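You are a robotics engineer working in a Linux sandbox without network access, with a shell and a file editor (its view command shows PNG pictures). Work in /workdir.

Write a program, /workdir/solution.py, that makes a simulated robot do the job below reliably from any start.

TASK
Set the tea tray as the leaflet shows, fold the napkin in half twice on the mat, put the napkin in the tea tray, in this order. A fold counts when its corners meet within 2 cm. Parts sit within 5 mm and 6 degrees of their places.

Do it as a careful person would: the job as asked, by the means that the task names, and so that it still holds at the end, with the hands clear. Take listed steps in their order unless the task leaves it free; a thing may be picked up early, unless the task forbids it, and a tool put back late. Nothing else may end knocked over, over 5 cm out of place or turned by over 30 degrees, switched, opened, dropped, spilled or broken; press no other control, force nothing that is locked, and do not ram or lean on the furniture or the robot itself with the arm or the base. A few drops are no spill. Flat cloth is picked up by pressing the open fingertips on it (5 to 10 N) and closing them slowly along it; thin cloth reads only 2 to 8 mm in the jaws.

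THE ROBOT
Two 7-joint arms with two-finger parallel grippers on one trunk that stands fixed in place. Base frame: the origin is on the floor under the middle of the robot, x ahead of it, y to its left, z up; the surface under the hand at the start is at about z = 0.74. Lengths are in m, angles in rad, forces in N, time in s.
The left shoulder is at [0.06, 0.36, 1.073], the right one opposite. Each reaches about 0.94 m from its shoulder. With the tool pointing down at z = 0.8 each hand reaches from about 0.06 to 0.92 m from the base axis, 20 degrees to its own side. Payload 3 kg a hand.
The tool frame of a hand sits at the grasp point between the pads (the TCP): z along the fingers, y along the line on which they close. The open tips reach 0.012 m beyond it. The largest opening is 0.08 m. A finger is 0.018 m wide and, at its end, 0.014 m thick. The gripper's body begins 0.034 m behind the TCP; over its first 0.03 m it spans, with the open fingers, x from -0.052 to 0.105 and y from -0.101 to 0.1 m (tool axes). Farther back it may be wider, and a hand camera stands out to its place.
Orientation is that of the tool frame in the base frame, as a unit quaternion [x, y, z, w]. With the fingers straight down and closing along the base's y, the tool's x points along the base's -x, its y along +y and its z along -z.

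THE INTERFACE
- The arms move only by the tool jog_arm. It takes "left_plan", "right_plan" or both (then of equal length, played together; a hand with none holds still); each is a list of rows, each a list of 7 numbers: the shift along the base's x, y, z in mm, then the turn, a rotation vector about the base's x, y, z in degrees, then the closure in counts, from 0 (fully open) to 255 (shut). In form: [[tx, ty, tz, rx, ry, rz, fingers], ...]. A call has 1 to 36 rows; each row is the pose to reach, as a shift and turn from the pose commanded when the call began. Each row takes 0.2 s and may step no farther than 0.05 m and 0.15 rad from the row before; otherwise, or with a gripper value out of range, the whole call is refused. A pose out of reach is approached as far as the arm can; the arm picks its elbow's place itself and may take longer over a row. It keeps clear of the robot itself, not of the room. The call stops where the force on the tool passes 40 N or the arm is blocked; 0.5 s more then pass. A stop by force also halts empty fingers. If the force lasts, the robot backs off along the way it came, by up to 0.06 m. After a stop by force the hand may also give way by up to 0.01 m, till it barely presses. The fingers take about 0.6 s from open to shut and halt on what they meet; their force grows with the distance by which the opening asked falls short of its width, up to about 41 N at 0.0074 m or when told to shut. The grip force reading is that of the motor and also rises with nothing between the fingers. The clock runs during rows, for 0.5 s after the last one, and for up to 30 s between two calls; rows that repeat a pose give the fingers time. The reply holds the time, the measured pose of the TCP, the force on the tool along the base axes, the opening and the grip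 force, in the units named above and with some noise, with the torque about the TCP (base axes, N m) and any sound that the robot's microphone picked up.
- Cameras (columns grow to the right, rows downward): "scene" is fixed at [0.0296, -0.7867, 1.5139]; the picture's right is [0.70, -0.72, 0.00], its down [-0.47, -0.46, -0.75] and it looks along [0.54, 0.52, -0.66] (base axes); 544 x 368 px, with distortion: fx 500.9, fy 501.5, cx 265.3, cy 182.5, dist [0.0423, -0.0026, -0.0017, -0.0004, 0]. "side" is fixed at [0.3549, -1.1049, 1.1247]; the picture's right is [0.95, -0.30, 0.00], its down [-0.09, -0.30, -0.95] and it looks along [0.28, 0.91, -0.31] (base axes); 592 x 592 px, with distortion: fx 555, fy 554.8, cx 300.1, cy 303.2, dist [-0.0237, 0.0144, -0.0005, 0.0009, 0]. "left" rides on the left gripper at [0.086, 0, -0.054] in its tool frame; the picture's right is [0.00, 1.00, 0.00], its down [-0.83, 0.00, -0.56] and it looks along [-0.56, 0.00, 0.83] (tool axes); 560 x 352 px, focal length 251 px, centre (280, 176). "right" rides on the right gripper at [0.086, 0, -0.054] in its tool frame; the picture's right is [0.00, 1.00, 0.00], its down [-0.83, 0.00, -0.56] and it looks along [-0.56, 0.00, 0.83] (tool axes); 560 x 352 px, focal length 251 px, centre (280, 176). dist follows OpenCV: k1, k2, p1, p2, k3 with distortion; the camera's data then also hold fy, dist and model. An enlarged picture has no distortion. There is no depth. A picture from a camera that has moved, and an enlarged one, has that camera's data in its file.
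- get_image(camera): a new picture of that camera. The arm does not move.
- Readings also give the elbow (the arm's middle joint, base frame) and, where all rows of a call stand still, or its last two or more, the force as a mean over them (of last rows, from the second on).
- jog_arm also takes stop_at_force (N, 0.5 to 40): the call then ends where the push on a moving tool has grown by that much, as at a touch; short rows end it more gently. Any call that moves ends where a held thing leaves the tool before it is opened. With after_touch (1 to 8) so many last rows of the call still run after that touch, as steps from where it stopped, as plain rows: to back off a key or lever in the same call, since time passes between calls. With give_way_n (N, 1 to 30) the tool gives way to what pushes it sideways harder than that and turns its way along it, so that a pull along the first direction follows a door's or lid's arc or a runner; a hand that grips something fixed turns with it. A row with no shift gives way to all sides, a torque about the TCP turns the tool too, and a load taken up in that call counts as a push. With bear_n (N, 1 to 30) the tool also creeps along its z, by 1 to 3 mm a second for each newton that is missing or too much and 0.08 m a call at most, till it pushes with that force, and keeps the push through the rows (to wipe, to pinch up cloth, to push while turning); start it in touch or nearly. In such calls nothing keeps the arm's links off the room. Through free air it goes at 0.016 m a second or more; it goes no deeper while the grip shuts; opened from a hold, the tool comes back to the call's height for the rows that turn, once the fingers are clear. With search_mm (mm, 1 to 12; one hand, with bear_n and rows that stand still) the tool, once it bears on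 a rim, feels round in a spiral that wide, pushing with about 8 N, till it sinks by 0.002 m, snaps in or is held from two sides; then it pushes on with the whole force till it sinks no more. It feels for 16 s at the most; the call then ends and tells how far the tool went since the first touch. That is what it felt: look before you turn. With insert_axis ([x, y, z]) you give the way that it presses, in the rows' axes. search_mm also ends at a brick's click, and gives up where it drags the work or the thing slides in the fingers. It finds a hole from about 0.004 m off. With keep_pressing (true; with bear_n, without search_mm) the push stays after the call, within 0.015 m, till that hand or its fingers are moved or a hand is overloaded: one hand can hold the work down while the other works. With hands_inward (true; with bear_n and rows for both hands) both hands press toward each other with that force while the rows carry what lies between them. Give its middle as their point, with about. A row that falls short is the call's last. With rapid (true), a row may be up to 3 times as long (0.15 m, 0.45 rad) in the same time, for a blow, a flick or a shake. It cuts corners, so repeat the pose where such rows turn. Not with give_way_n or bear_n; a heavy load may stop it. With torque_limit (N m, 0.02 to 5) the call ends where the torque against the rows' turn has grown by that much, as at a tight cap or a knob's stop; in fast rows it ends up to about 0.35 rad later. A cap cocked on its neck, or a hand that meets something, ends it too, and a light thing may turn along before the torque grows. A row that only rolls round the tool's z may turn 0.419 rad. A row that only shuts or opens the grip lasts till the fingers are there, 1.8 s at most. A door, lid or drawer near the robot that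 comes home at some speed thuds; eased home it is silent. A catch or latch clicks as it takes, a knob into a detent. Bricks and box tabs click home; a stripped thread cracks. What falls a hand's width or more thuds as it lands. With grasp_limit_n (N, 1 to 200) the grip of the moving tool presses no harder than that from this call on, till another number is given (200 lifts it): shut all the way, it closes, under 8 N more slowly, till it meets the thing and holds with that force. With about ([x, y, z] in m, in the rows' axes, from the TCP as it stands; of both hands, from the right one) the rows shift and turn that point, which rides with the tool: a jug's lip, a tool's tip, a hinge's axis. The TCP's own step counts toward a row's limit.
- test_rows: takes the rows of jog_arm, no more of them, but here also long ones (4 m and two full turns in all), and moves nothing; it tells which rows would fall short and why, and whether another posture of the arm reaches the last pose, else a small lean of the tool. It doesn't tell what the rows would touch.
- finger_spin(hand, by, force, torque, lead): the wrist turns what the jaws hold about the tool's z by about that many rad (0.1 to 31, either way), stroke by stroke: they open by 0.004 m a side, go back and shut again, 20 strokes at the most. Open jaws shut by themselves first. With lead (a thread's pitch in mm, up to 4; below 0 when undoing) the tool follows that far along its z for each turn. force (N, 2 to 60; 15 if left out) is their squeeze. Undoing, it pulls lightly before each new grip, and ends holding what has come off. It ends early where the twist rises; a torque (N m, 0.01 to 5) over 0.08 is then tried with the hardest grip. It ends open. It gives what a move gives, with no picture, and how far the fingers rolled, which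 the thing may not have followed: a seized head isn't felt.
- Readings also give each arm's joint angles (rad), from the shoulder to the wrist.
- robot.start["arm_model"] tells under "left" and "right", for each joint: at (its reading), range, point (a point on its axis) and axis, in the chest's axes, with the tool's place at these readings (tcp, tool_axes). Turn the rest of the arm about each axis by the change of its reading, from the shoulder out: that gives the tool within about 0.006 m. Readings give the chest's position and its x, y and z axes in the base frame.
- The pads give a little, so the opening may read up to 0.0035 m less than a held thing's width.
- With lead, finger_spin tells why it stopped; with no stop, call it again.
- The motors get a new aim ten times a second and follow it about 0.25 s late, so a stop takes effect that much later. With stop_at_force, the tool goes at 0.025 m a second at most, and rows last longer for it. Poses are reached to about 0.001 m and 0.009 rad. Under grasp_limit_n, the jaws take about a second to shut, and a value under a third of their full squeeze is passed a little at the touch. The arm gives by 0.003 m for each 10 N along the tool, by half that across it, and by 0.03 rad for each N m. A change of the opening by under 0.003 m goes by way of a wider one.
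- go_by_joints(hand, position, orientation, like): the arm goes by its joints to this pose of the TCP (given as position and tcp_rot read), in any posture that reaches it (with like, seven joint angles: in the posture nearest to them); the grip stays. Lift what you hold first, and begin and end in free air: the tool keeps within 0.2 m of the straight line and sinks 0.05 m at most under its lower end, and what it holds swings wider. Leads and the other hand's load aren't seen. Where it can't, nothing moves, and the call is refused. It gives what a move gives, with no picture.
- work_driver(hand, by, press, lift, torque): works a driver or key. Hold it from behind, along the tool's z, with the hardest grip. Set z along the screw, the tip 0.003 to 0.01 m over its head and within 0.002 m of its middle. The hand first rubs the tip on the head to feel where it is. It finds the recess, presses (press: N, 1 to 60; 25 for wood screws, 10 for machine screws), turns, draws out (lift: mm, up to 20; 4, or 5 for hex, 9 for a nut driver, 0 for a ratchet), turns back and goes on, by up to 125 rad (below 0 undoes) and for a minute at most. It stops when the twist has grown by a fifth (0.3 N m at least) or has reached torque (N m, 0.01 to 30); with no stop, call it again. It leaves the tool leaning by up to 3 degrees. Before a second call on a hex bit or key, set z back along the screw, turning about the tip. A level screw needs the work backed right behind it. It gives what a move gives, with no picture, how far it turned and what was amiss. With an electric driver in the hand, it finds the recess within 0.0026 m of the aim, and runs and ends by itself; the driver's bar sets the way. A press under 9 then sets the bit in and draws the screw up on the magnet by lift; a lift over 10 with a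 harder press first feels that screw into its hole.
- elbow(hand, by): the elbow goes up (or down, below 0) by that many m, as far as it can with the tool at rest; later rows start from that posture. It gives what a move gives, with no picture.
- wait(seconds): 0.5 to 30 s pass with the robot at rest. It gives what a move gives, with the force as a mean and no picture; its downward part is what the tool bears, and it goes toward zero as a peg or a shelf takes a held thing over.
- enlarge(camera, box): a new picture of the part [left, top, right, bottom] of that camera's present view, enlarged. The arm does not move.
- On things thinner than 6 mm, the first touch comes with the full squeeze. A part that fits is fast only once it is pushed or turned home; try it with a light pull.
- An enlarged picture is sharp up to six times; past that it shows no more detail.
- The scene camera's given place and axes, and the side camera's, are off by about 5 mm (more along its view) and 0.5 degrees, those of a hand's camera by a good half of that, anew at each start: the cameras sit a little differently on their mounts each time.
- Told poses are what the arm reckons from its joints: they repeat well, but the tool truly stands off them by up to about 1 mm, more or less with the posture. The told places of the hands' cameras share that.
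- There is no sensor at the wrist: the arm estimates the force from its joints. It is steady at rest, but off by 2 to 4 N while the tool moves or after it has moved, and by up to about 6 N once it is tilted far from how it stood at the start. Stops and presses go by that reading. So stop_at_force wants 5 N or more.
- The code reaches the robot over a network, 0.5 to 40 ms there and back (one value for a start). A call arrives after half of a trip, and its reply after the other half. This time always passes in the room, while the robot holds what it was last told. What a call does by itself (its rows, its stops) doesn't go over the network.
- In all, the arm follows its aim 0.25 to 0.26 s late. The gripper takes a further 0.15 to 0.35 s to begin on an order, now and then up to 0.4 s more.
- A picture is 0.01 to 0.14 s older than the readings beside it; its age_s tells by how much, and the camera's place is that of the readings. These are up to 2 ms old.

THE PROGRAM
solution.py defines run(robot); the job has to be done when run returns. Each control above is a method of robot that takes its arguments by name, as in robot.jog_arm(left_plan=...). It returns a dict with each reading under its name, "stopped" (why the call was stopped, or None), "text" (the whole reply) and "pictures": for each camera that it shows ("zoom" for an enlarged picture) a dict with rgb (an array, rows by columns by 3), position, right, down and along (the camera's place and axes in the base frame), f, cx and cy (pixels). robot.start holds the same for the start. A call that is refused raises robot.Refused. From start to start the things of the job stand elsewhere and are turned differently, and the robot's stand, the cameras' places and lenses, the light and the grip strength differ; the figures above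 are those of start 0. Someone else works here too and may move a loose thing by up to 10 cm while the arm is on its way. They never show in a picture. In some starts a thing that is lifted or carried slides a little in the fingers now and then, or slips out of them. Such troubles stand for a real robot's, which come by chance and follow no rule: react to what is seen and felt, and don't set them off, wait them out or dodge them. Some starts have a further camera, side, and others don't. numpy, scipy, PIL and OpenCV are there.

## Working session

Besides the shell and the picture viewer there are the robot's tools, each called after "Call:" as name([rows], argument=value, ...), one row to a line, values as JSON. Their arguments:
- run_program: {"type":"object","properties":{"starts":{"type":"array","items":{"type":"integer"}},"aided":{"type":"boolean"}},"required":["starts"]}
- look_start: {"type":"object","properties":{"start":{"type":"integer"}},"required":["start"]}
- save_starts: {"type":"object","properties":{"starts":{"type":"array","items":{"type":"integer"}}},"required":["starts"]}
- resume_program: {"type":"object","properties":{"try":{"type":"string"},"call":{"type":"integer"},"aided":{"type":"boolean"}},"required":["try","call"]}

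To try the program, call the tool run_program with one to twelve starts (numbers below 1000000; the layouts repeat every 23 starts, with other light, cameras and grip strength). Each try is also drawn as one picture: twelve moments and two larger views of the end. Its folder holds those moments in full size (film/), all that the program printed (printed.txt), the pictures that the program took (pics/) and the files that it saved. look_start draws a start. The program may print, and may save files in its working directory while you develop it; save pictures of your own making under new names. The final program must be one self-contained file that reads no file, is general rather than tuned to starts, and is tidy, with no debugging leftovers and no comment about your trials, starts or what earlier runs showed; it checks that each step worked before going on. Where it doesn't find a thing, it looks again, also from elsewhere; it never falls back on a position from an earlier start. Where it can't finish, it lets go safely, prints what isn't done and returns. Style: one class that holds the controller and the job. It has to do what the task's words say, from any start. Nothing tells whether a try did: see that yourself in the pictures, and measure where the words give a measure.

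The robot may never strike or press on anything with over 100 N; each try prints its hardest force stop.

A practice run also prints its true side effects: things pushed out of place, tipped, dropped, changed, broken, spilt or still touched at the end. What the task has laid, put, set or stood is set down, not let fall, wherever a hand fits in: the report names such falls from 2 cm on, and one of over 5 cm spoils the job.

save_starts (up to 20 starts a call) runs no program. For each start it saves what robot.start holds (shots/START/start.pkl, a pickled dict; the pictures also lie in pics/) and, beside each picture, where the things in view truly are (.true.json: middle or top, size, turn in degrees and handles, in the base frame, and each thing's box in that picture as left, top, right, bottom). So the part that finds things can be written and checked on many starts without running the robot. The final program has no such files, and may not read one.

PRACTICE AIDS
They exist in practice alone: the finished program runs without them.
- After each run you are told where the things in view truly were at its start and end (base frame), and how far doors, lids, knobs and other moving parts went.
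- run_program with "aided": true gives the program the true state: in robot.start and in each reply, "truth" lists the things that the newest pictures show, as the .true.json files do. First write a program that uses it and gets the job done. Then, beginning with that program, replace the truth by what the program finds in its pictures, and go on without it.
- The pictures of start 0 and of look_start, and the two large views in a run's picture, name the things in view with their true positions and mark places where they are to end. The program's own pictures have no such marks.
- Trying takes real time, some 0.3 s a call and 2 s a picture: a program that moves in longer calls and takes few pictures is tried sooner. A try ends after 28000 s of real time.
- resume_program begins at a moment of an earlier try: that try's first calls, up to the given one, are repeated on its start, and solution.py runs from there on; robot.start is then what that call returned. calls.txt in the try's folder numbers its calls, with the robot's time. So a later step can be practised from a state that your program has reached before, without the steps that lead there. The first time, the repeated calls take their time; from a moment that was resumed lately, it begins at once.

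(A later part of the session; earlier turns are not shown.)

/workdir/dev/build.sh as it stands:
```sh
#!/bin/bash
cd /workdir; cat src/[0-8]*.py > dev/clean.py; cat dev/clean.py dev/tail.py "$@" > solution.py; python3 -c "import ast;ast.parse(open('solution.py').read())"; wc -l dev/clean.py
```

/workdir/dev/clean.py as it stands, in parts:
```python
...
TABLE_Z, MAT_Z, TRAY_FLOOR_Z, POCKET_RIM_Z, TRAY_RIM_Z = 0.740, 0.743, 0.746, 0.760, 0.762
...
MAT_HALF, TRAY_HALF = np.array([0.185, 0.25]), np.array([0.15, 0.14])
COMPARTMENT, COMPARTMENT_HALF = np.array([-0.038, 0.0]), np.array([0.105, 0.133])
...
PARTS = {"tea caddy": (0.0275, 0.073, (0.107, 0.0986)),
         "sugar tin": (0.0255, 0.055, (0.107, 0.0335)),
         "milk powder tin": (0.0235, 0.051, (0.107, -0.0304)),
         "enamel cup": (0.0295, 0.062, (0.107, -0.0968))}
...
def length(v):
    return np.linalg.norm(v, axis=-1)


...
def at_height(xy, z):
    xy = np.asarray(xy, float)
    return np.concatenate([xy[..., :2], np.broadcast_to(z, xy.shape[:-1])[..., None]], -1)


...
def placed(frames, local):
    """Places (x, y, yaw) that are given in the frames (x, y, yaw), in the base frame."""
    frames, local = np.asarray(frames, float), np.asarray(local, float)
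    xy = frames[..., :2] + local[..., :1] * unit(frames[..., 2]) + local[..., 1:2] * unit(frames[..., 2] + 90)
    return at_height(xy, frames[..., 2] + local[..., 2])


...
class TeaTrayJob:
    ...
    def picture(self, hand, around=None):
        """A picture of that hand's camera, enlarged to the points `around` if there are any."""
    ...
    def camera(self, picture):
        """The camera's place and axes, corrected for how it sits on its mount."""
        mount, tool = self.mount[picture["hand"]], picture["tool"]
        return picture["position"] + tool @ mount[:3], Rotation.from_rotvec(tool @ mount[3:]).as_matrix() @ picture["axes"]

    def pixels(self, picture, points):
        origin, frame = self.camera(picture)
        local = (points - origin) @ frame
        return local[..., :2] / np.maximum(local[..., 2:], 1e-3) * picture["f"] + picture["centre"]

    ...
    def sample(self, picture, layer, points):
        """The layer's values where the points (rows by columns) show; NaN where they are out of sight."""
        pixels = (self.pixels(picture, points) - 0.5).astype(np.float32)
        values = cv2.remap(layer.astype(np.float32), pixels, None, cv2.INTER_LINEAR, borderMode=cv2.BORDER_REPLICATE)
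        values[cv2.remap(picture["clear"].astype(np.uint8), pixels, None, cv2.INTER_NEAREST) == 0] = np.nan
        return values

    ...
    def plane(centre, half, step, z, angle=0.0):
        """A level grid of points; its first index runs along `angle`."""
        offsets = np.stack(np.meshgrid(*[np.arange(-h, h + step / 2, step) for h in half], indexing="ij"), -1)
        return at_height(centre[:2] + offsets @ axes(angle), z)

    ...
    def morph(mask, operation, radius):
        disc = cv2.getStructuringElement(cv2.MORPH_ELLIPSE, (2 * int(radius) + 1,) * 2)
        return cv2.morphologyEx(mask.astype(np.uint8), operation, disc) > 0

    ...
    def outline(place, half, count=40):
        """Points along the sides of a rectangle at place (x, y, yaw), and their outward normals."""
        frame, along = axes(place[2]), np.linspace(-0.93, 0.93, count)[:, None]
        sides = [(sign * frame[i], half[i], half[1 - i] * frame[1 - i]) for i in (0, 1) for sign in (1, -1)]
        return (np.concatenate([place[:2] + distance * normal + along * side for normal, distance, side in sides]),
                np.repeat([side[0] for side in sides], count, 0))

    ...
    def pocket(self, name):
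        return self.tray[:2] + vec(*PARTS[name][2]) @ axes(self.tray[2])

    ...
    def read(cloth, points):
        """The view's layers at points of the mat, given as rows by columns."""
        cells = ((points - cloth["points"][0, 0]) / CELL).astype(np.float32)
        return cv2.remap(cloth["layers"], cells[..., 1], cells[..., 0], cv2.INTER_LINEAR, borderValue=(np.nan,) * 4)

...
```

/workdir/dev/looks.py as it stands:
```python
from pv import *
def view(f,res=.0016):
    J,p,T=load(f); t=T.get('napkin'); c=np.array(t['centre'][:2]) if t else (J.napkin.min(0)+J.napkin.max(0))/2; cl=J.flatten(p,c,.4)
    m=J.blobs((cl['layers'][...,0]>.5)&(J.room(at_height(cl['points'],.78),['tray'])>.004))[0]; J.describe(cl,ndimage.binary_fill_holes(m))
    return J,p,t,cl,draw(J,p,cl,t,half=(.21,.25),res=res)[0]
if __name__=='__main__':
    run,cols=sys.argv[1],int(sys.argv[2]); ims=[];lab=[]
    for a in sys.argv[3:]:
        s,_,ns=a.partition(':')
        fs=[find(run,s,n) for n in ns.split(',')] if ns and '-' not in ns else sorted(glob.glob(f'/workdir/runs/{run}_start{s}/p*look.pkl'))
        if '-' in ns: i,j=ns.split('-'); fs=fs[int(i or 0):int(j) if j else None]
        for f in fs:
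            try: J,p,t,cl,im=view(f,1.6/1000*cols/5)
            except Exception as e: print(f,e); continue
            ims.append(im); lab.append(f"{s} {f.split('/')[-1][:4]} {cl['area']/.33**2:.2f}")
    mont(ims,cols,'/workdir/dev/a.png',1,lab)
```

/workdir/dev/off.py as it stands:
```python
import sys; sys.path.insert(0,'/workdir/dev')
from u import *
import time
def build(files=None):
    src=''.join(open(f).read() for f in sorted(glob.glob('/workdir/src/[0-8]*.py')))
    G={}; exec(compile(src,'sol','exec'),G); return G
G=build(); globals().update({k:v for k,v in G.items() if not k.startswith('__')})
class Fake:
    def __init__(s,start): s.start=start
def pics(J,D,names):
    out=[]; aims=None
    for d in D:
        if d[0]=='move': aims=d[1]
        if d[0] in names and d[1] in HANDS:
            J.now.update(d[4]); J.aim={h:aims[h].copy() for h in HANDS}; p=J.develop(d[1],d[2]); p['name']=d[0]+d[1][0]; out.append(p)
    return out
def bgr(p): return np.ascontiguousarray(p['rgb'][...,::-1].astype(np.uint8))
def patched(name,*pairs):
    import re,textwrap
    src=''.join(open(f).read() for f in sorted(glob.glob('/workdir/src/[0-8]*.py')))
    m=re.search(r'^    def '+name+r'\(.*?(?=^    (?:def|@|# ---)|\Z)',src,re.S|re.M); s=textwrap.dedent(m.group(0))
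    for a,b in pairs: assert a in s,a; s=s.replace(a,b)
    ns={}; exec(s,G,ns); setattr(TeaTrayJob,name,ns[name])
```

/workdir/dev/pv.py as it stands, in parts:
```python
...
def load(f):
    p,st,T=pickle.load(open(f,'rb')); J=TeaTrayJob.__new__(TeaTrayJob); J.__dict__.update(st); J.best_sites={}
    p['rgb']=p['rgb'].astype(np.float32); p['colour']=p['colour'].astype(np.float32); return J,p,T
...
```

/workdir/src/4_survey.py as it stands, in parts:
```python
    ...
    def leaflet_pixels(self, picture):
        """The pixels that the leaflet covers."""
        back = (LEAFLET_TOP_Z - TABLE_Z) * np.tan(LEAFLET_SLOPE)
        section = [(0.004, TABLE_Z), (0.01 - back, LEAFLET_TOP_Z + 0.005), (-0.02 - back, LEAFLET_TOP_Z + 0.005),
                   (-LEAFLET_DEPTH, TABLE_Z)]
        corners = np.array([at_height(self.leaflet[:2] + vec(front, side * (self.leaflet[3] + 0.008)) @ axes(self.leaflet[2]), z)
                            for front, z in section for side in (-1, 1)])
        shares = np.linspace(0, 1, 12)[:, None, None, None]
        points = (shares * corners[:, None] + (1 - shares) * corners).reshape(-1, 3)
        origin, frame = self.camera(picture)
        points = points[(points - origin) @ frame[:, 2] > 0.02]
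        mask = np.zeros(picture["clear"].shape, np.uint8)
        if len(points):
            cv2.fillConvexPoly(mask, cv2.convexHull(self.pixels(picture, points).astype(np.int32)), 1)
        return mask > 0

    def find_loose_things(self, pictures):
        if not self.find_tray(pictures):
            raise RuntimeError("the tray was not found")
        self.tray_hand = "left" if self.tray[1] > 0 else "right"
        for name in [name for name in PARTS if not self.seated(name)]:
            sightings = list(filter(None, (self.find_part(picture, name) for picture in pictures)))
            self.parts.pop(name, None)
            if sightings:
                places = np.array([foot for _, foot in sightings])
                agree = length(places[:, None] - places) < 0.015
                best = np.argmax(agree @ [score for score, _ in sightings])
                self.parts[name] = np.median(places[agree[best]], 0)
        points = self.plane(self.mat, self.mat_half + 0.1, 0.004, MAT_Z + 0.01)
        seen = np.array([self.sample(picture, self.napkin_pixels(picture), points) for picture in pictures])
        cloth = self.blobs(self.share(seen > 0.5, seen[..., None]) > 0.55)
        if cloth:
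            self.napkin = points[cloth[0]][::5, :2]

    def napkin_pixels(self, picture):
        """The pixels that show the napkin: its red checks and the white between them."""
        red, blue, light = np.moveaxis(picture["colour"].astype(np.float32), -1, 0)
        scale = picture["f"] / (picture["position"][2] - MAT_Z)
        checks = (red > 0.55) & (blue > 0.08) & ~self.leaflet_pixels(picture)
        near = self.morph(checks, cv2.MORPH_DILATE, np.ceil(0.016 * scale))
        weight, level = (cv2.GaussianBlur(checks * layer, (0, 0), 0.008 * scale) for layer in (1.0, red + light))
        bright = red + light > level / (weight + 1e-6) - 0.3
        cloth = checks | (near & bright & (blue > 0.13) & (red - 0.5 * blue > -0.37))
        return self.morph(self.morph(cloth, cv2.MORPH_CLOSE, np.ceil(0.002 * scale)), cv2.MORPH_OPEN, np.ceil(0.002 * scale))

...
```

```bash
cd /workdir; cat dev/t10.py; cat dev/x11.py; cat dev/t30.py; ls runs/062_start3; tail -c 1500 runs/062_start3/printed.txt
```

```text
from pv import *
def state(s):
    f=sorted(glob.glob(f'/workdir/runs/0[45]*_start{s}/p*.pkl'))[-1]; J,p,T=load(f)
    J.parts={n:at_height(J.pocket(n),TRAY_FLOOR_Z) for n in PARTS}; J.load={h:None for h in HANDS}; J.mat=vec(*T['matT']['top'][:2],0); J.mat_half=MAT_HALF; return J
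if __name__=='__main__':
  for s in sys.argv[1:]:
    J=state(s); print('start',s,'mat',J.mat,'leaf',J.leaflet,'tray',J.tray)
    name='rope'; grips=np.array([[*J.mat[:2],30]])
    while True:
        t=time.time(); pl=J.plan_lay(name,[(0,grips),(0,grips[::-1])][:1+(name in('triangle','sheet'))])
        if not pl: print('  ',name,'none'); break
        rows=J.rows({h:w[0] for h,w in pl['ways'].items()},pl['ways'],.1,30); c=J.footprint(name,pl['site'])
        oh=(abs((c-J.mat[:2])@axes(J.mat[2]).T)-J.mat_half).max()
        print(f"   {name:8s} {time.time()-t:.1f}s cost {pl['cost']:.2f} room {J.slack(rows).min():.3f} mid {(c.mean(0)-J.mat[:2]).round(2)} dir {wrap(pl['site'][2]):.0f} over {oh:.3f}",*[f"{h[0]} {w[0][3]:.0f}>{w[-1][3]:.0f} t{w[0][4:6]@unit(w[0][3]):.0f} L{length(w[:,4:6]).max():.0f}" for h,w in pl['ways'].items()])
        if not LAYS[name]['then']: break
        name,*g=LAYS[name]['then']; grips=placed(pl['site'],g)
def _flick(s,cloth,k,depth,turn,lift,back,opening,press):
    d=normed(cloth['inside'].mean(0)-k['at']); at=k['at']+depth*d; grip=vec(*at,heading(d)+turn)
    o={h:s.pinches('rope',0,h,grip) for h in HANDS}; hand=min(HANDS,key=lambda h:o[h][1].min()); down=shifted(o[hand][0].reshape(-1,7)[o[hand][1].argmin()],opening=opening)
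    s.travel({hand:shifted(down,z=.07),OTHER[hand]:s.rest(OTHER[hand])})
    def note(t):
        C=np.array(_T['napkin']['own_corners']); c=C[np.argmin(length(C[:,:2]-at))]; p=s.aim[hand][:3]-.012*UP
        _log('NOTE',t,'corner from tips',(1000*np.r_[(c-p)[:2]@axes(heading(-d)).T,(c-p)[2]]).round(),round(1000*length(c-p)),'z',round(1000*(c[2]-.743)),s.width(hand))
    s.pinch({hand:dict(down=down,sweep=vec(0,0),bare=False,thin=.0008,thick=.02)}); g=s.aim[hand].copy()
    s.picture(hand); note('shut')
    s.move({hand:[shifted(g,z=lift-.012)]},.08); _shot(s,'up',['scene',hand],s.aim[hand][:3]-.02*UP,.08); note('up')
    s.move({hand:[shifted(g,back*d,z=-.006)]},.06); s.picture(hand); note('down')
    s.let_go([hand],vec(0,0),press)
def _run(s):
    _restore(s)
    for a in TR:
        cloth=s.look_at_napkin(); q=s.quad(cloth); k=min(q,key=lambda k:k['score'])
        _log('NOTE scores',[round(float(k['score']),2) for k in q],_T['napkin']['own_corners'])
        if k['score']>.85: return
        if a: _flick(s,cloth,k,*a)
        else:
            d=normed(cloth['inside'].mean(0)-k['at']); s.stroke([(k['at']+.012*d,k['at']-.025*d)])
    cloth=s.look_at_napkin(); _log('NOTE scores',[round(float(k['score']),2) for k in s.quad(cloth)],_T['napkin']['own_corners'])
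TeaTrayJob.run=_run
from pv import *
ims=[];lab=[]
for f in sys.argv[1:]:
    J,p,T=load(f); c=placed(J.tray,(*COMPARTMENT,0))[:2]; P=J.plane(c,(.15,.17),.0008,.748,J.tray[2])
    rgb=np.nan_to_num(J.sample(p,p['rgb'],P))[...,::-1].astype(np.uint8).copy(); col=np.nan_to_num(J.sample(p,p['colour'],P))
    m=(J.sample(p,J.napkin_pixels(p),P)>.5).astype(np.uint8); cv2.drawContours(rgb,cv2.findContours(m,1,1)[0],-1,(0,255,0),1)
    g=lambda x,a,b: cv2.applyColorMap((np.clip((x-a)/(b-a),0,1)*255).astype(np.uint8),cv2.COLORMAP_TURBO)
    ims+=[rgb,g(col[...,0],-.2,1.2),g(col[...,1],-.4,.6),g(col[...,2],-3,.5)]; lab+=[f.split('/')[-2],'red -.2..1.2','blue -.4...6','light -3...5']
mont(ims,4,'/workdir/dev/a.png',1,lab)
calls.txt
film
film.png
fold021.pkl
fold022.pkl
fold025.pkl
fold027.pkl
log.txt
p001_survey.pkl
p002_survey.pkl
p003_survey.pkl
p004_survey.pkl
p005_survey.pkl
p006_survey.pkl
p007_survey.pkl
p008_survey.pkl
p009_halve_look.pkl
p010_halve_lay.pkl
p011_halve_look.pkl
p012_halve_lay.pkl
p013_halve_lay.pkl
p014_halve_look.pkl
p015_halve_lay.pkl
p016_halve_lay.pkl
p017_halve_look.pkl
p018_halve_look.pkl
p019_halve_lay.pkl
p020_halve_lay.pkl
p021_quarter_look.pkl
p022_quarter_look.pkl
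p023_quarter_lay.pkl
p024_quarter_lay.pkl
p025_stow_look.pkl
p026_stow_lay.pkl
p027_stow_look.pkl
pics
printed.txt
solution.py
```

```bash
cd /workdir; grep -E 'NOTE|LOOK' runs/075_start3/log.txt | cut -c1-220; tail -3 runs/075_start3/solution.py | cut -c1-300; grep -n '^TR' runs/075_start3/solution.py; cat dev/pv.py; cat dev/cv.py
```

```text
 155.0 #66   LOOK p1 area 1.00 0.96 0.68 0.97 0.93 [328 320 332 332] [457 471]
NOTE scores [0.96, 0.68, 0.97, 0.93] [[0.285, -0.222, 0.741], [0.618, -0.198, 0.741], [0.58, 0.126, 0.751], [0.268, 0.094, 0.744]]
NOTE shut corner from tips [ 33. -12.  -7.] 36 z 7 0.0019
NOTE up corner from tips [ 32. -13.  -4.] 35 z 33 0.0019
NOTE down corner from tips [ 33. -16.  -1.] 37 z 7 0.0019
 183.3 #84   LOOK p4 area 0.96 0.95 0.74 0.97 0.93 [333 303 306 333] [447 455]
NOTE scores [0.95, 0.74, 0.97, 0.93] [[0.27, -0.199, 0.741], [0.606, -0.195, 0.742], [0.567, 0.134, 0.749], [0.273, 0.105, 0.748]]
 197.1 #92   LOOK p5 area 1.00 0.97 0.92 0.97 0.94 [327 336 334 322] [453 480]
NOTE scores [0.97, 0.92, 0.97, 0.94] [[0.271, -0.204, 0.741], [0.594, -0.185, 0.743], [0.567, 0.137, 0.75], [0.235, 0.128, 0.744]]
            d=normed(cloth['inside'].mean(0)-k['at']); s.stroke([(k['at']+.012*d,k['at']-.025*d)])
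    cloth=s.look_at_napkin(); _log('NOTE scores',[round(float(k['score']),2) for k in s.quad(cloth)],_T['napkin']['own_corners'])
TeaTrayJob.run=_run
1821:TR=[(.058,0,.035,.012,48,True),None]
import sys; sys.path.insert(0,'/workdir/dev')
from off import *
def load(f):
    p,st,T=pickle.load(open(f,'rb')); J=TeaTrayJob.__new__(TeaTrayJob); J.__dict__.update(st); J.best_sites={}
    p['rgb']=p['rgb'].astype(np.float32); p['colour']=p['colour'].astype(np.float32); return J,p,T
def find(run,s,n): return sorted(glob.glob(f'/workdir/runs/{run}_start{s}/p{int(n):03d}_*.pkl'))[0]
def draw(J,p,cloth,t=None,half=(.25,.28),res=.0012,c=None):
    if c is None: c=(cloth['inside'].min(0)+cloth['inside'].max(0))/2
    P=J.plane(c,half,res,.745)[::-1,::-1]; im=np.ascontiguousarray(np.nan_to_num(J.sample(p,p['rgb'],P))[...,::-1].astype(np.uint8))
    Q=lambda q: tuple(np.round(((P[0,0,:2]-np.array(q[:2]))/res)[::-1]).astype(int).tolist())
    if cloth:
        m=(J.read(cloth,P[...,:2])[...,0]>.5).astype(np.uint8); cv2.drawContours(im,cv2.findContours(m,0,1)[0],-1,(160,160,0),1)
        for tip,d in cloth['tips']: cv2.line(im,Q(tip),Q(tip-.012*d),(255,0,255),1)
        for k in cloth['corners']:
            for e in k['edges']:
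                cv2.line(im,Q(k['at']),Q(k['at']+.03*e),(0,255,0),1)
            cv2.putText(im,f"{k['score']:.2f}"+''.join('WR'[int(b>0)] for b in k['begins']),Q(k['at']+[.012,.02]),0,.42,(0,255,0),1)
    if t:
        for q in t['own_corners']: cv2.circle(im,Q(q),6,(0,255,255),1)
    return im,Q
if __name__=='__main__':
    run,cols,scale=sys.argv[1],int(sys.argv[2]),float(sys.argv[3]); ims=[];lab=[]
    for a in sys.argv[4:]:
        s,ns=a.split(':')
        for n in ns.split(','):
            f=find(run,s,n); J,p,T=load(f); im=bgr(p); im[~p['clear']]=im[~p['clear']]*.6+[60,0,0]
            ims.append(cv2.resize(im,None,fx=min(560/im.shape[1],352/im.shape[0]),fy=min(560/im.shape[1],352/im.shape[0]))); lab.append(s+' '+f.split('/')[-1][1:-4])
    mont(ims,cols,'/workdir/dev/a.png',scale,lab)
from looks import *
def zoom(run,s,n,half=.05,res=.00045):
    J,p,t,cl,_=view(find(run,s,n)); C=np.array(t['own_corners']); out=[]; q=J.quad(cl); mid=cl['inside'].mean(0)
    for k in q:
        if k['score']>.8: continue
        a=heading(k['at']-mid)
        P=J.plane(k['at']-.005*unit(a),(half,half),res,.745,a)[::-1,::-1]; im=np.ascontiguousarray(np.nan_to_num(J.sample(p,p['rgb'],P))[...,::-1].astype(np.uint8))
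        Q=lambda q: tuple(np.round((((P[0,0,:2]-np.array(q[:2]))@axes(a).T)/res)[::-1]).astype(int).tolist())
        cv2.drawMarker(im,Q(k['at']),(0,255,0),0,10)
        for i,c in enumerate(C): cv2.circle(im,Q(c),4,(0,255,255),1); cv2.putText(im,f'{c[2]*1000-743:.0f}',Q(c),0,.55,(0,255,255),1)
        out.append((im,f"{s} {n} {k['score']:.2f}"))
    return out
if __name__=='__main__':
    o=[]
    for a in sys.argv[3:]:
        s,ns=a.split(':')
        for n in ns.split(','): o+=zoom(sys.argv[1],s,n)
    mont([a for a,_ in o],int(sys.argv[2]),'/workdir/dev/a.png',1,[b for _,b in o])
```

```bash
cd /workdir/dev; cat > t31.py <<'E'
from pv import *
fs=[]
for f in sorted(glob.glob('/workdir/runs/06*_start*/p*look*.pkl'))+sorted(glob.glob('/workdir/runs/05[5-9]*_start*/p*stow_look*.pkl')):
    if 'stow' not in f: continue
    J,p,T=load(f); t=T.get('napkin')
    if not t: continue
    c=placed(J.tray,(*COMPARTMENT,0))[:2]
    if length(np.array(t['centre'][:2])-c)>.06: continue
    fs.append(f)
    red,blue,light=np.moveaxis(p['colour'],-1,0); scale=p['f']/(p['position'][2]-MAT_Z)
    checks=(red>.55)&(blue>.08)
    w,l=(cv2.GaussianBlur(checks*x,(0,0),.008*scale) for x in(1.0,red+light)); rel=red+light-l/(w+1e-6)
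    P=J.plane(c,COMPARTMENT_HALF-.004,.001,.748,J.tray[2]); S=J.sample(p,np.dstack([red,blue,rel,checks]),P)
    ch=np.nan_to_num(S[...,3])>.5; inner=J.morph(J.morph(ch,cv2.MORPH_CLOSE,14),cv2.MORPH_ERODE,1)
    ring=J.morph(inner,cv2.MORPH_DILATE,17)&~J.morph(inner,cv2.MORPH_DILATE,13)
    q=lambda m,i:np.nanpercentile(S[m][:,i],(3,50,97)).round(2)
    pink=inner&(S[...,0]<.45)
    print(f.split('/')[-2],f.split('/')[-1][:4],'floor r',q(ring,0),'b',q(ring,1),'rel',q(ring,2),'| stripes r',q(pink,0),'b',q(pink,1),'rel',q(pink,2))
open('trayfiles.txt','w').write(' '.join(fs))
E
python3 t31.py
```

```text
061_start7 p035 floor r [0.01 0.06 0.11] b [0.11 0.14 0.19] rel [-0.52 -0.3  -0.12] | stripes r [-0.11  0.06  0.39] b [0.19 0.21 0.23] rel [0.03 0.13 0.25]
062_start0 p038 floor r [-0.07  0.08  0.15] b [0.09 0.15 0.25] rel [-0.59 -0.31  0.15] | stripes r [-0.11  0.07  0.41] b [0.22 0.24 0.26] rel [-0.12  0.14  0.32]
062_start3 p027 floor r [-0.03  0.08  0.17] b [0.03 0.15 0.25] rel [-0.5  -0.21  0.15] | stripes r [-0.12  0.06  0.4 ] b [0.2  0.23 0.25] rel [-0.02  0.13  0.26]
```

```bash
cd /workdir; python3 - <<'E'
import re
p='src/4_survey.py'; s=open(p).read()
old=s[s.index("        shares = np.linspace(0, 1, 12)[:, None, None, None]\n"):s.index("    def find_loose_things")]
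new='''        return self.covered(picture, corners)

    def covered(self, picture, corners):
        """The pixels that the convex body with these corners covers."""
        shares = np.linspace(0, 1, 12)[:, None, None, None]
        points = (shares * corners[:, None] + (1 - shares) * corners).reshape(-1, 3)
        origin, frame = self.camera(picture)
        points = points[(points - origin) @ frame[:, 2] > 0.02]
        mask = np.zeros(picture["clear"].shape, np.uint8)
        if len(points):
            cv2.fillConvexPoly(mask, cv2.convexHull(self.pixels(picture, points).astype(np.int32)), 1)
        return mask > 0

'''
s=s.replace(old,new)
s=s.replace('''        """The pixels that show the napkin: its red checks and the white between them."""''','''        """The pixels that show the napkin: its red checks and the white between them, which the tray's sheen resembles."""''')
s=s.replace('''        bright = red + light > level / (weight + 1e-6) - 0.3
''','''        tray = self.covered(picture, at_height(self.outline(self.tray, TRAY_HALF, 2)[0], TRAY_RIM_Z))
        bright = red + light + tray * (3 * blue - 0.76) > level / (weight + 1e-6) - 0.3
''')
open(p,'w').write(s)
E
dev/build.sh dev/c1.py; cd dev; python3 t30.py $(cat trayfiles.txt)
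```

```text
1721 dev/clean.py
```

View /workdir/dev/a.png

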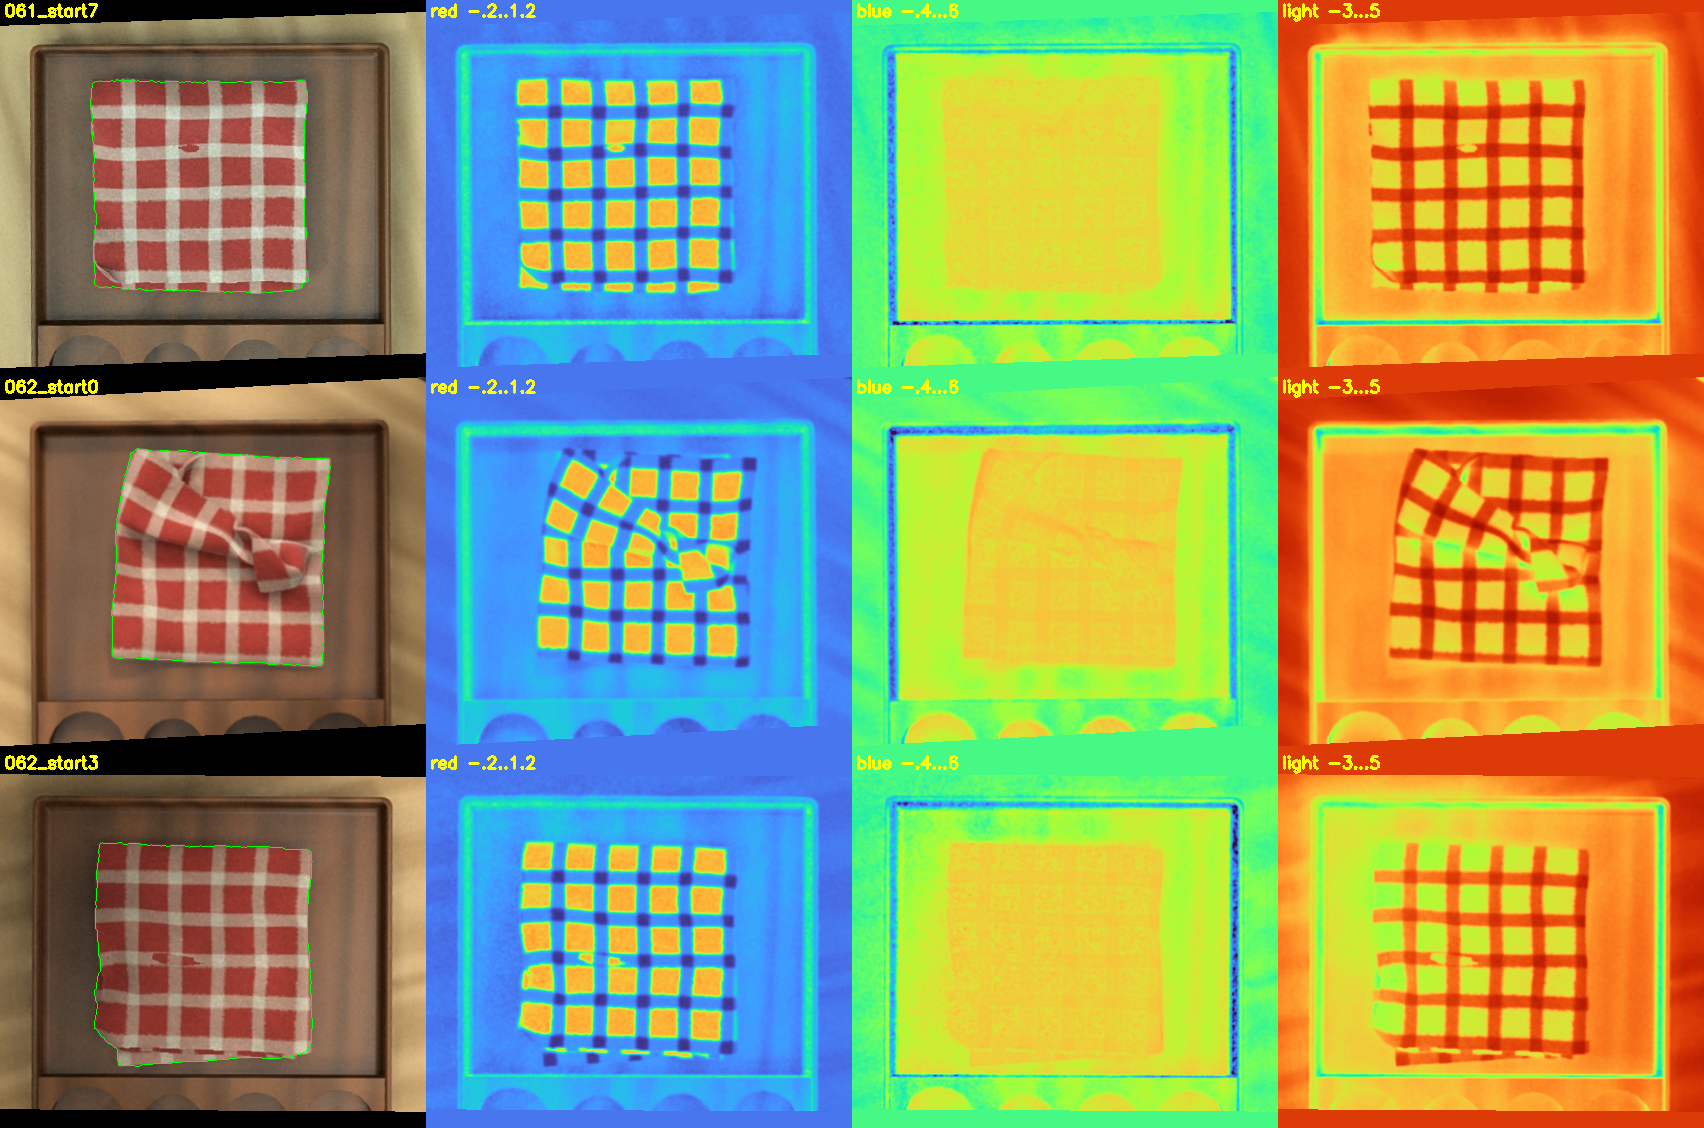

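```bash
cd /workdir; for d in runs/0[0-5][0-9]_start*; do [ -f $d/log.txt ] && grep -q ' pick ' $d/log.txt && echo -n "$(basename $d) " ; done | tr ' ' '\n' | cut -c1-3 | uniq -c | tr '\n' ' '; echo; grep -l 'left the tool' runs/0[0-5][0-9]_start*/log.txt | while read f; do grep -q ' pick ' $f && { echo $f; grep -B1 -A1 'left the tool' $f | cut -c1-200 | head -4; }; done | head -40; grep -A12 'insert.*caddy' runs/054_start19/log.txt | cut -c1-190 | head -30
```

```text
     12 043       7 048      12 054 
runs/043_start20/log.txt
 137.9 #87     put [left, milk powder tin, [0.0120, 0.0000], [0.824, 0.3039, 0.746]] 
                . l[0.7587, 0.2243, 0.9034] F[1.2, 1.7, 0.5] w0.0108 g0.2 left joints allow a turn about the tool's z of: [2.443, -4.014] / stopped in row 11 (left hand): the held thing left the tool;
                . l[0.7582, 0.2228, 0.9545] F[-0.4, 0.1, -1.2] w0.0 g25.4 left joints allow a turn about the tool's z of: [2.269, -3.84]
runs/043_start21/log.txt
  40.8 #30     put [left, tea caddy, [0.0200, -5.0000], [0.5515, 0.303, 0.746]] 
                . l[0.5918, 0.2168, 0.9202] F[0.6, 1.9, -0.6] w0.0137 g0.1 left joints allow a turn about the tool's z of: [3.316, -2.618] / stopped in row 10 (left hand): the held thing left the tool
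                . l[0.5907, 0.2145, 0.97] F[0.6, 0.7, -1.5] w0.0 g0.1 left joints allow a turn about the tool's z of: [3.142, -2.443]
runs/043_start3/log.txt
                . r[0.5301, 0.2074, 0.8187] F[0.8, 0.0, 0.6] w0.0481 g0.2 right joints allow a turn about the tool's z of: [2.094, -4.014]
                . r[0.5287, 0.2084, 0.8341] F[-0.1, 0.9, -1.0] w0.0 g15.7 right joints allow a turn about the tool's z of: [2.094, -4.014] / stopped in row 3 (right hand): the held thing left the tool
                . r[0.5284, 0.2083, 0.833] F[1.3, -0.1, -1.4] w0.0799 g0.0 right joints allow a turn about the tool's z of: [2.094, -4.014]
runs/043_start8/log.txt
 173.6 #104     put [left, enamel cup, [0.0120, 0.0000], [0.7368, 0.2483, 0.746]] 
                . l[0.6924, 0.1751, 0.9151] F[-0.6, 1.6, 1.1] w0.0 g24.7 left joints allow a turn about the tool's z of: [2.618, -4.189] / stopped in row 9 (left hand): the held thing left the tool; t
                . l[0.6905, 0.1735, 0.9646] F[-0.8, 0.7, 1.3] w0.0 g24.8 left joints allow a turn about the tool's z of: [2.618, -3.665]
runs/048_start17/log.txt
 169.3 #102       insert [left, enamel cup, [0.0120, 0.0000]] 
                  . l[0.7253, 0.0965, 0.9101] F[1.4, -0.2, 3.4] w0.0414 g0.1 stopped in row 8 (left hand): the held thing left the tool; the commanded pose is now the measured one
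              -> insert False
runs/048_start21/log.txt
                . l[0.6301, -0.0055, 0.7859] F[-0.3, 0.5, -0.9] w0.0504 g22.3 
                . l[0.6301, -0.0057, 0.8109] F[1.0, 1.0, -1.2] w0.0202 g0.0 stopped in row 3 (left hand): the held thing left the tool; the commanded pose is now the measured one
            -> pick False
runs/048_start7/log.txt
 131.7 #80       insert [left, milk powder tin, [0.0120, 0.0000]] 
                  . l[0.6343, 0.1706, 0.8801] F[0.5, 2.0, -0.7] w0.0063 g0.0 stopped in row 7 (left hand): the held thing left the tool; the commanded pose is now the measured one
              -> insert False
--
runs/048_start8/log.txt
                . l[0.588, 0.0648, 0.7863] F[0.1, 1.1, -1.2] w0.0502 g18.6 
                . l[0.5879, 0.0647, 0.8115] F[0.2, 0.8, 0.0] w0.0133 g0.0 stopped in row 3 (left hand): the held thing left the tool; the commanded pose is now the measured one
            -> pick False
--
runs/054_start19/log.txt
                . l[0.669, -0.1055, 0.7588] F[-1.0, -0.2, 0.6] w0.0462 g0.0 touch
                . l[0.6698, -0.1063, 0.7588] F[-0.9, -0.3, 2.7] w0.0063 g0.1 r[0.6677, -0.2566, 0.7575] F[-0.7, 0.8, 2.4] w0.0067 g0.1 stopped in row 8 (right hand): the held thing left the tool; the 
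                . l[0.6689, -0.1057, 0.759] F[-2.0, 0.0, 2.0] w0.0021 g33.9 r[0.667, -0.2557, 0.7573] F[0.6, 0.5, 3.9] w0.0021 g30.7 
--
runs/054_start20/log.txt
  48.6 #31       insert [left, tea caddy, [0.0200, 5.0000]] 
                  pic p012_put_insert left 
                  . l[0.8316, 0.2254, 0.8129] F[-2.5, -0.6, -1.0] w0.0527 g21.1 touch
                  . l[0.8299, 0.2297, 0.8024] F[-1.7, 1.0, 1.3] w0.0527 g21.3 the left tool went since the first touch: [-0.002, 0.0042, -0.0103] / stopped in row 4 (left hand): it sank and 
              -> insert True
  70.5 #37       release [left, tea caddy, [0.8321, 0.2254, 0.746]] 
                  pic p013_put_release left 
                  pic p014_put_release left 
  78.8 #44   seat [sugar tin] 
  78.8 #44     pick [right, sugar tin, [0.6294, -0.5085, 0.775, 45.0, 0.0, 0.0, 71.0]] 
                pic p015_seat_pick right 
                . r[0.6287, -0.5099, 0.775] F[0.5, 0.0, 1.2] w0.0498 g21.6 
            -> pick True
```

```bash
cd /workdir/dev; cat > t32.py <<'E'
from pv import *
import re
for r in sys.argv[1:]:
  for d in sorted(glob.glob(f'/workdir/runs/{r}_start*')):
    log=open(d+'/log.txt').read(); tin=log.split(' halve ')[0]
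    J,p,T=load(sorted(glob.glob(d+'/p*.pkl'))[-1])
    o=[]
    for n in PARTS:
        t=T.get(n) or T.get(n+'T')
        if t is None: o.append('?'); continue
        c=np.array(t.get('centre') or t.get('top')); o.append(f"{1000*length(c[:2]-J.pocket(n)):.0f}/{1000*c[2]:.0f}"+''.join(f' {k}={v}' for k,v in t.items() if 'tip' in k or 'lean' in k or 'lie' in k or 'tilt' in k))
    print(d.split('/')[-1],'slips',tin.count('left the tool'),o,re.findall(r'\w*Error\(.*\)',log)[-1:],)
print(T.get('tea caddy'),T.get('tea caddyT'))
E
python3 t32.py 043 048 054 | cut -c1-260
```

```text
043_start11 slips 0 ['3/782 tilt=0', '0/773 tilt=0', '2/771 tilt=0', '2/777 tilt=0'] ['RuntimeError(f"the {name} is not in its pocket")']
043_start14 slips 0 ['5/782 tilt=0', '3/773 tilt=0', '3/771 tilt=0', '873/771 tilt=0'] ['RuntimeError("there is no clear way for the arms")']
043_start17 slips 0 ['2/782 tilt=0', '643/1159 tilt=1', '847/765 tilt=0', '651/771 tilt=0'] ['RuntimeError(f"the {name} is out of reach")']
043_start18 slips 0 ['0/782 tilt=0', '2/773 tilt=0', '2/771 tilt=0', '2/777 tilt=0'] []
043_start2 slips 0 ['3/782 tilt=0', '11/778 tilt=66', '814/765 tilt=0', '746/771 tilt=0'] ['RuntimeError(f"the {name} is not in its pocket")']
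043_start20 slips 1 ['2/782 tilt=0', '6/773 tilt=0', '1/771 tilt=0', '4/777 tilt=0'] ['RuntimeError(f"the {name} is not in its pocket")']
043_start21 slips 1 ['130/767 tilt=90', '877/767 tilt=0', '1001/765 tilt=0', '910/771 tilt=0'] ['RuntimeError(f"the {name} is not in its pocket")']
043_start3 slips 1 ['3/782 tilt=0', '1/773 tilt=0', '4/771 tilt=0', '3/777 tilt=0'] ['RuntimeError(f"the {name} is not in its pocket")']
043_start4 slips 0 ['1/782 tilt=0', '1/773 tilt=0', '2/771 tilt=0', '3/777 tilt=0'] ['RuntimeError("the parts do not stay in their pockets")']
043_start7 slips 0 ['559/779 tilt=0', '960/767 tilt=0', '910/765 tilt=0', '907/771 tilt=0'] ['RuntimeError(f"the {name} is not in its pocket")']
043_start8 slips 1 ['4/782 tilt=0', '1/773 tilt=0', '4/771 tilt=0', '5/777 tilt=0'] ['RuntimeError(f"the {name} is not in its pocket")']
043_start9 slips 0 ['5/782 tilt=0', '4/773 tilt=0', '5/771 tilt=0', '4/777 tilt=0'] ['RuntimeError(f"the {name} is not in its pocket")']
048_start14 slips 0 ['4/782 tilt=0', '1/773 tilt=0', '2/771 tilt=0', '873/771 tilt=0'] ["RuntimeError('the enamel cup is not in its pocket')"]
048_start17 slips 1 ['2/782 tilt=0', '1/773 tilt=0', '2/771 tilt=0', '2/777 tilt=0'] []
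048_start2 slips 0 ['4/782 tilt=0', '3/773 tilt=0', '811/765 tilt=0', '740/771 tilt=0'] ["RuntimeError('the milk powder tin is not in its pocket')"]
048_start21 slips 1 ['2/782 tilt=0', '2/773 tilt=0', '1/771 tilt=0', '2/777 tilt=0'] []Traceback (most recent call last):
  File "/workdir/dev/t32.py", line 11, in <module>
    c=np.array(t.get('centre') or t.get('top')); o.append(f"{1000*length(c[:2]-J.pocket(n)):.0f}/{1000*c[2]:.0f}"+''.join(f' {k}={v}' for k,v in t.items() if 'tip' in k or 'lean' in k or 'lie' in k or 'tilt' in k))
                                                                               ~~~~~~~~^^^
  File "sol", line 739, in pocket
TypeError: 'NoneType' object is not subscriptable
```

```bash
cd /workdir/dev; sed -i "s/^    o=\[\]/    o=[]\n    if J.tray is None: continue/" t32.py; python3 t32.py 048 054 | tail -n +5 | cut -c1-300; grep -B12 -A25 'release.*caddy' ../runs/054_start19/log.txt | cut -c1-170 | head -50
```

```text
048_start4 slips 0 ['3/782 tilt=0', '3/773 tilt=0', '3/771 tilt=0', '5/777 tilt=0'] []
048_start7 slips 2 ['2/782 tilt=0', '1/773 tilt=0', '2/771 tilt=0', '1/777 tilt=0'] []
048_start8 slips 2 ['5/782 tilt=0', '4/773 tilt=0', '6/771 tilt=0', '7/777 tilt=0'] []
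054_start0 slips 0 ['3/782 tilt=0', '1/773 tilt=0', '1/771 tilt=0', '2/777 tilt=0'] []
054_start1 slips 0 ['2/782 tilt=0', '1/773 tilt=0', '1/771 tilt=0', '762/771 tilt=0'] ["RuntimeError('the enamel cup is not in its pocket')"]
054_start10 slips 0 ['2/782 tilt=0', '1/773 tilt=0', '2/771 tilt=0', '955/771 tilt=0'] ["RuntimeError('the enamel cup is not in its pocket')"]
054_start12 slips 0 ['0/782 tilt=0', '2/773 tilt=0', '1/771 tilt=0', '2/777 tilt=0'] []
054_start16 slips 0 ['2/782 tilt=0', '1/773 tilt=0', '1/771 tilt=0', '819/771 tilt=0'] ["RuntimeError('the enamel cup is not in its pocket')"]
054_start19 slips 2 ['4/789 tilt=19', '3/773 tilt=0', '2/771 tilt=0', '1/777 tilt=0'] ["RuntimeError('the napkin could not be spread out')"]
054_start2 slips 0 ['2/782 tilt=0', '1/773 tilt=0', '2/771 tilt=0', '1/777 tilt=0'] []
054_start20 slips 1 ['1/782 tilt=0', '1/773 tilt=0', '2/771 tilt=0', '1/777 tilt=0'] ["RuntimeError('the napkin could not be spread out')"]
054_start21 slips 1 ['1/782 tilt=0', '3/773 tilt=0', '1/771 tilt=0', '3/777 tilt=0'] []
054_start3 slips 0 ['10/782 tilt=73', '892/768 tilt=0', '783/765 tilt=0', '701/771 tilt=0'] ["RuntimeError('the sugar tin is not in its pocket')"]
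054_start5 slips 0 ['7/782 tilt=0', '6/773 tilt=0', '4/771 tilt=0', '942/771 tilt=0'] ["RuntimeError('the enamel cup is not in its pocket')"]
054_start9 slips 0 ['3/782 tilt=0', '1/773 tilt=0', '4/771 tilt=0', '235/774 tilt=0'] ["RuntimeError('the enamel cup is not in its pocket')"]
{'name': 'tea caddy', 'centre': [0.443, -0.5, 0.782], 'size': [0.055, 0.055, 0.073], 'yaw': -54.0, 'tilt': 0, 'foot_top_z': [0.746, 0.819]} None
            pic p005_survey left 
            pic p006_survey right 
            pic p007_survey left 
            pic p008_survey right 
  12.2 #13 set_tray [] 
  12.2 #13   seat [tea caddy] 
  12.2 #13     pick [right, tea caddy, [0.6, -0.5975, 0.793, 45.0, 0.0, 0.0, 75.0]] 
                pic p009_seat_pick right 
                . r[0.6001, -0.5977, 0.7925] F[0.5, 0.0, 2.5] w0.0527 g19.7 
            -> pick True
  27.9 #19     put [right, tea caddy, [0.0200, 0.0000], [0.586, 0.004, 0.743]] 
                . r[0.586, 0.0038, 0.7952] F[0.7, 1.2, 1.2] w0.0527 g20.7 touch
  36.1 #22       release [right, tea caddy, [0.586, 0.004, 0.743]] 
                  pic p010_put_release right 
  38.8 #25     pick [left, tea caddy, [0.586, 0.004, 0.796, -45.0, 3.5355, -3.5355, 75.0]] 
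                pic p011_seat_pick left 
                . l[0.5823, 0.004, 0.7957] F[-0.3, -1.2, 1.4] w0.0527 g21.8 
            -> pick True
  48.6 #31     put [left, tea caddy, [0.0200, 5.0000], [0.833, 0.2256, 0.746]] 
  48.6 #31       insert [left, tea caddy, [0.0200, 5.0000]] 
                  pic p012_put_insert left 
                  . l[0.8316, 0.2254, 0.8129] F[-2.5, -0.6, -1.0] w0.0527 g21.1 touch
                  . l[0.8299, 0.2297, 0.8024] F[-1.7, 1.0, 1.3] w0.0527 g21.3 the left tool went since the first touch: [-0.002, 0.0042, -0.0103] / stopped in row 4 (left
              -> insert True
  70.5 #37       release [left, tea caddy, [0.8321, 0.2254, 0.746]] 
                  pic p013_put_release left 
                  pic p014_put_release left 
  78.8 #44   seat [sugar tin] 
  78.8 #44     pick [right, sugar tin, [0.6294, -0.5085, 0.775, 45.0, 0.0, 0.0, 71.0]] 
                pic p015_seat_pick right 
                . r[0.6287, -0.5099, 0.775] F[0.5, 0.0, 1.2] w0.0498 g21.6 
            -> pick True
  88.3 #50     put [right, sugar tin, [0.0200, 0.0000], [0.586, 0.004, 0.743]] 
                . r[0.5859, 0.0046, 0.7779] F[0.8, 2.0, 0.4] w0.0498 g21.8 touch
  96.1 #53       release [right, sugar tin, [0.586, 0.004, 0.743]] 
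                  pic p016_put_release right 
  98.6 #56     pick [left, sugar tin, [0.586, 0.004, 0.786, -120.0, 2.5, 4.3301, 71.0]] 
                pic p017_seat_pick left 
                . l[0.5853, 0.0078, 0.7862] F[-1.6, 1.3, 0.8] w0.0502 g20.8 
            -> pick True
 109.3 #62     put [left, sugar tin, [0.0120, -5.0000], [0.7742, 0.1956, 0.746]] 
 109.3 #62       insert [left, sugar tin, [0.0120, -5.0000]] 
                  pic p018_put_insert left 
                  . l[0.7739, 0.1952, 0.7892] F[-0.7, -1.1, -0.9] w0.0502 g20.8 touch
              -> insert True
 117.2 #67       release [left, sugar tin, [0.7745, 0.1956, 0.746]] 
                  pic p019_put_release left 
 119.6 #70   seat [milk powder tin] 
 119.6 #70     pick [right, milk powder tin, [0.7686, -0.5992, 0.771, 45.0, -3.5355, -3.5355, 67.0]] 
                pic p020_seat_pick right 
```

```bash
cd /workdir; grep -A14 'insert.*caddy' runs/054_start3/log.txt | cut -c1-260 | head -20; cd dev; cat > t33.py <<'E'
from pv import *
for d,n in (('054_start3','tea caddy'),('054_start19','tea caddy'),('043_start2','sugar tin')):
    last=None
    for f in sorted(glob.glob(f'/workdir/runs/{d}/p*.pkl')):
        J,p,T=load(f); t=T.get(n)
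        if t and (t['centre'],t['tilt'])!=last: print(d,f.split('/')[-1][:-4],t['centre'],t['tilt'],J.pocket(n).round(3) if J.tray is not None else '',J.aim[p['hand']][:4].round(3), T.get('tea tray',{}).get('centre') or T.get('tea trayT',{}).get('top')); last=(t['centre'],t['tilt'])
print(list(T))
E
python3 t33.py | cut -c1-200
```

```text
  48.8 #32       insert [right, tea caddy, [0.0200, -15.0000]] 
                  pic p012_put_insert right 
                  . r[0.3116, -0.4671, 0.8156] F[1.4, -1.4, -0.5] w0.054 g21.9 touch
                  . r[0.3174, -0.4669, 0.8096] F[0.8, -0.7, 1.5] w0.054 g21.6 the right tool went since the first touch: [0.0053, 0.0003, -0.006] / stopped in row 4 (right hand): it sank and bears again, or is held from two sides; the commanded pose is now the
                  pic p013_put_insert right 
                  . r[0.3083, -0.4678, 0.8157] F[0.4, 1.4, -0.8] w0.054 g22.8 touch
                  . r[0.3051, -0.4648, 0.8075] F[3.2, -5.4, 7.7] w0.0536 g22.3 the right tool went since the first touch: [-0.0036, 0.003, -0.0079]
                  pic p014_put_insert right 
                  . r[0.2984, -0.472, 0.8083] F[2.4, -0.3, -0.4] w0.0536 g22.3 touch
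                  . r[0.303, -0.4713, 0.8035] F[0.5, 2.5, 2.9] w0.0536 g21.9 the right tool went since the first touch: [0.0035, 0.0012, -0.004]
              -> insert True
 118.2 #52       release [right, tea caddy, [0.2978, -0.4721, 0.746]] 
                  pic p015_put_release right 
 121.1 #55   seat [sugar tin] 
 121.1 #55     pick [left, sugar tin, [0.2865, 0.4338, 0.775, -15.0, -24.1481, 6.4705, 71.0]] 
054_start3 p001_survey [0.376, 0.415, 0.776] 0  [0.46 0.3  1.2  0.  ] [0.44, -0.398, 0.751]
054_start3 p010_put_release [0.529, -0.196, 0.776] 0 [ 0.31  -0.466] [   0.53    -0.196    0.868 -172.632] [0.44, -0.398, 0.751]
054_start3 p012_put_insert [0.391, -0.464, 0.908] 3 [ 0.31  -0.466] [ 0.392 -0.466  0.929  0.   ] [0.44, -0.398, 0.751]
054_start3 p013_put_insert [0.387, -0.466, 0.909] 16 [ 0.311 -0.467] [ 0.393 -0.467  0.929  0.   ] [0.437, -0.399, 0.751]
054_start3 p014_put_insert [0.379, -0.468, 0.911] 26 [ 0.308 -0.468] [ 0.39  -0.468  0.929  0.   ] [0.423, -0.403, 0.751]
054_start3 p015_put_release [0.298, -0.473, 0.782] 73 [ 0.298 -0.472] [  0.303  -0.471   0.878 -18.336] [0.42, -0.401, 0.751]
054_start19 p001_survey [0.602, -0.6, 0.776] 0  [0.46 0.3  1.2  0.  ] [0.695, 0.275, 0.751]
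054_start19 p010_put_release [0.585, 0.004, 0.779] 0 [0.833 0.226] [ 0.586  0.004  0.87  45.028] [0.695, 0.275, 0.751]
054_start19 p012_put_insert [0.854, 0.205, 0.912] 5 [0.833 0.226] [  0.85    0.208   0.929 -45.   ] [0.695, 0.275, 0.751]
054_start19 p013_put_release [0.838, 0.232, 0.859] 4 [0.832 0.225] [  0.83    0.23    0.877 -45.072] [0.696, 0.274, 0.751]
054_start19 p014_put_release [0.833, 0.225, 0.789] 19 [0.832 0.225] [  0.83    0.23    0.868 -45.072] [0.696, 0.274, 0.751]
054_start19 p024_put_release [0.833, 0.226, 0.789] 19 [0.832 0.223] [ 0.716  0.165  0.859 -7.11 ] [0.696, 0.275, 0.751]
043_start2 p001_survey [0.766, -0.436, 0.767] 0  [0.46 0.3  1.2  0.  ] [0.731, 0.409, 0.751]
043_start2 p020_seat_pick [0.608, 0.102, 0.771] 0 [0.844 0.39 ] [  0.606   0.104   0.846 -45.   ] [0.73, 0.408, 0.751]
043_start2 p021_seat_put [0.849, 0.369, 0.902] 0 [0.844 0.39 ] [  0.849   0.369   0.919 -30.   ] [0.73, 0.408, 0.751]
043_start2 p022_seat_put [0.828, 0.389, 0.779] 65 [0.842 0.392] [  0.846   0.392   0.905 -29.213] [0.731, 0.409, 0.751]
043_start2 p027_seat_pick [0.832, 0.388, 0.778] 66 [0.842 0.392] [  0.829   0.387   0.849 -75.   ] [0.731, 0.409, 0.751]
['tea tray', 'tea caddy', 'sugar tin', 'milk powder tin', 'enamel cup', 'napkin', 'matT', 'tea trayT', 'tea tray leaflet']
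```

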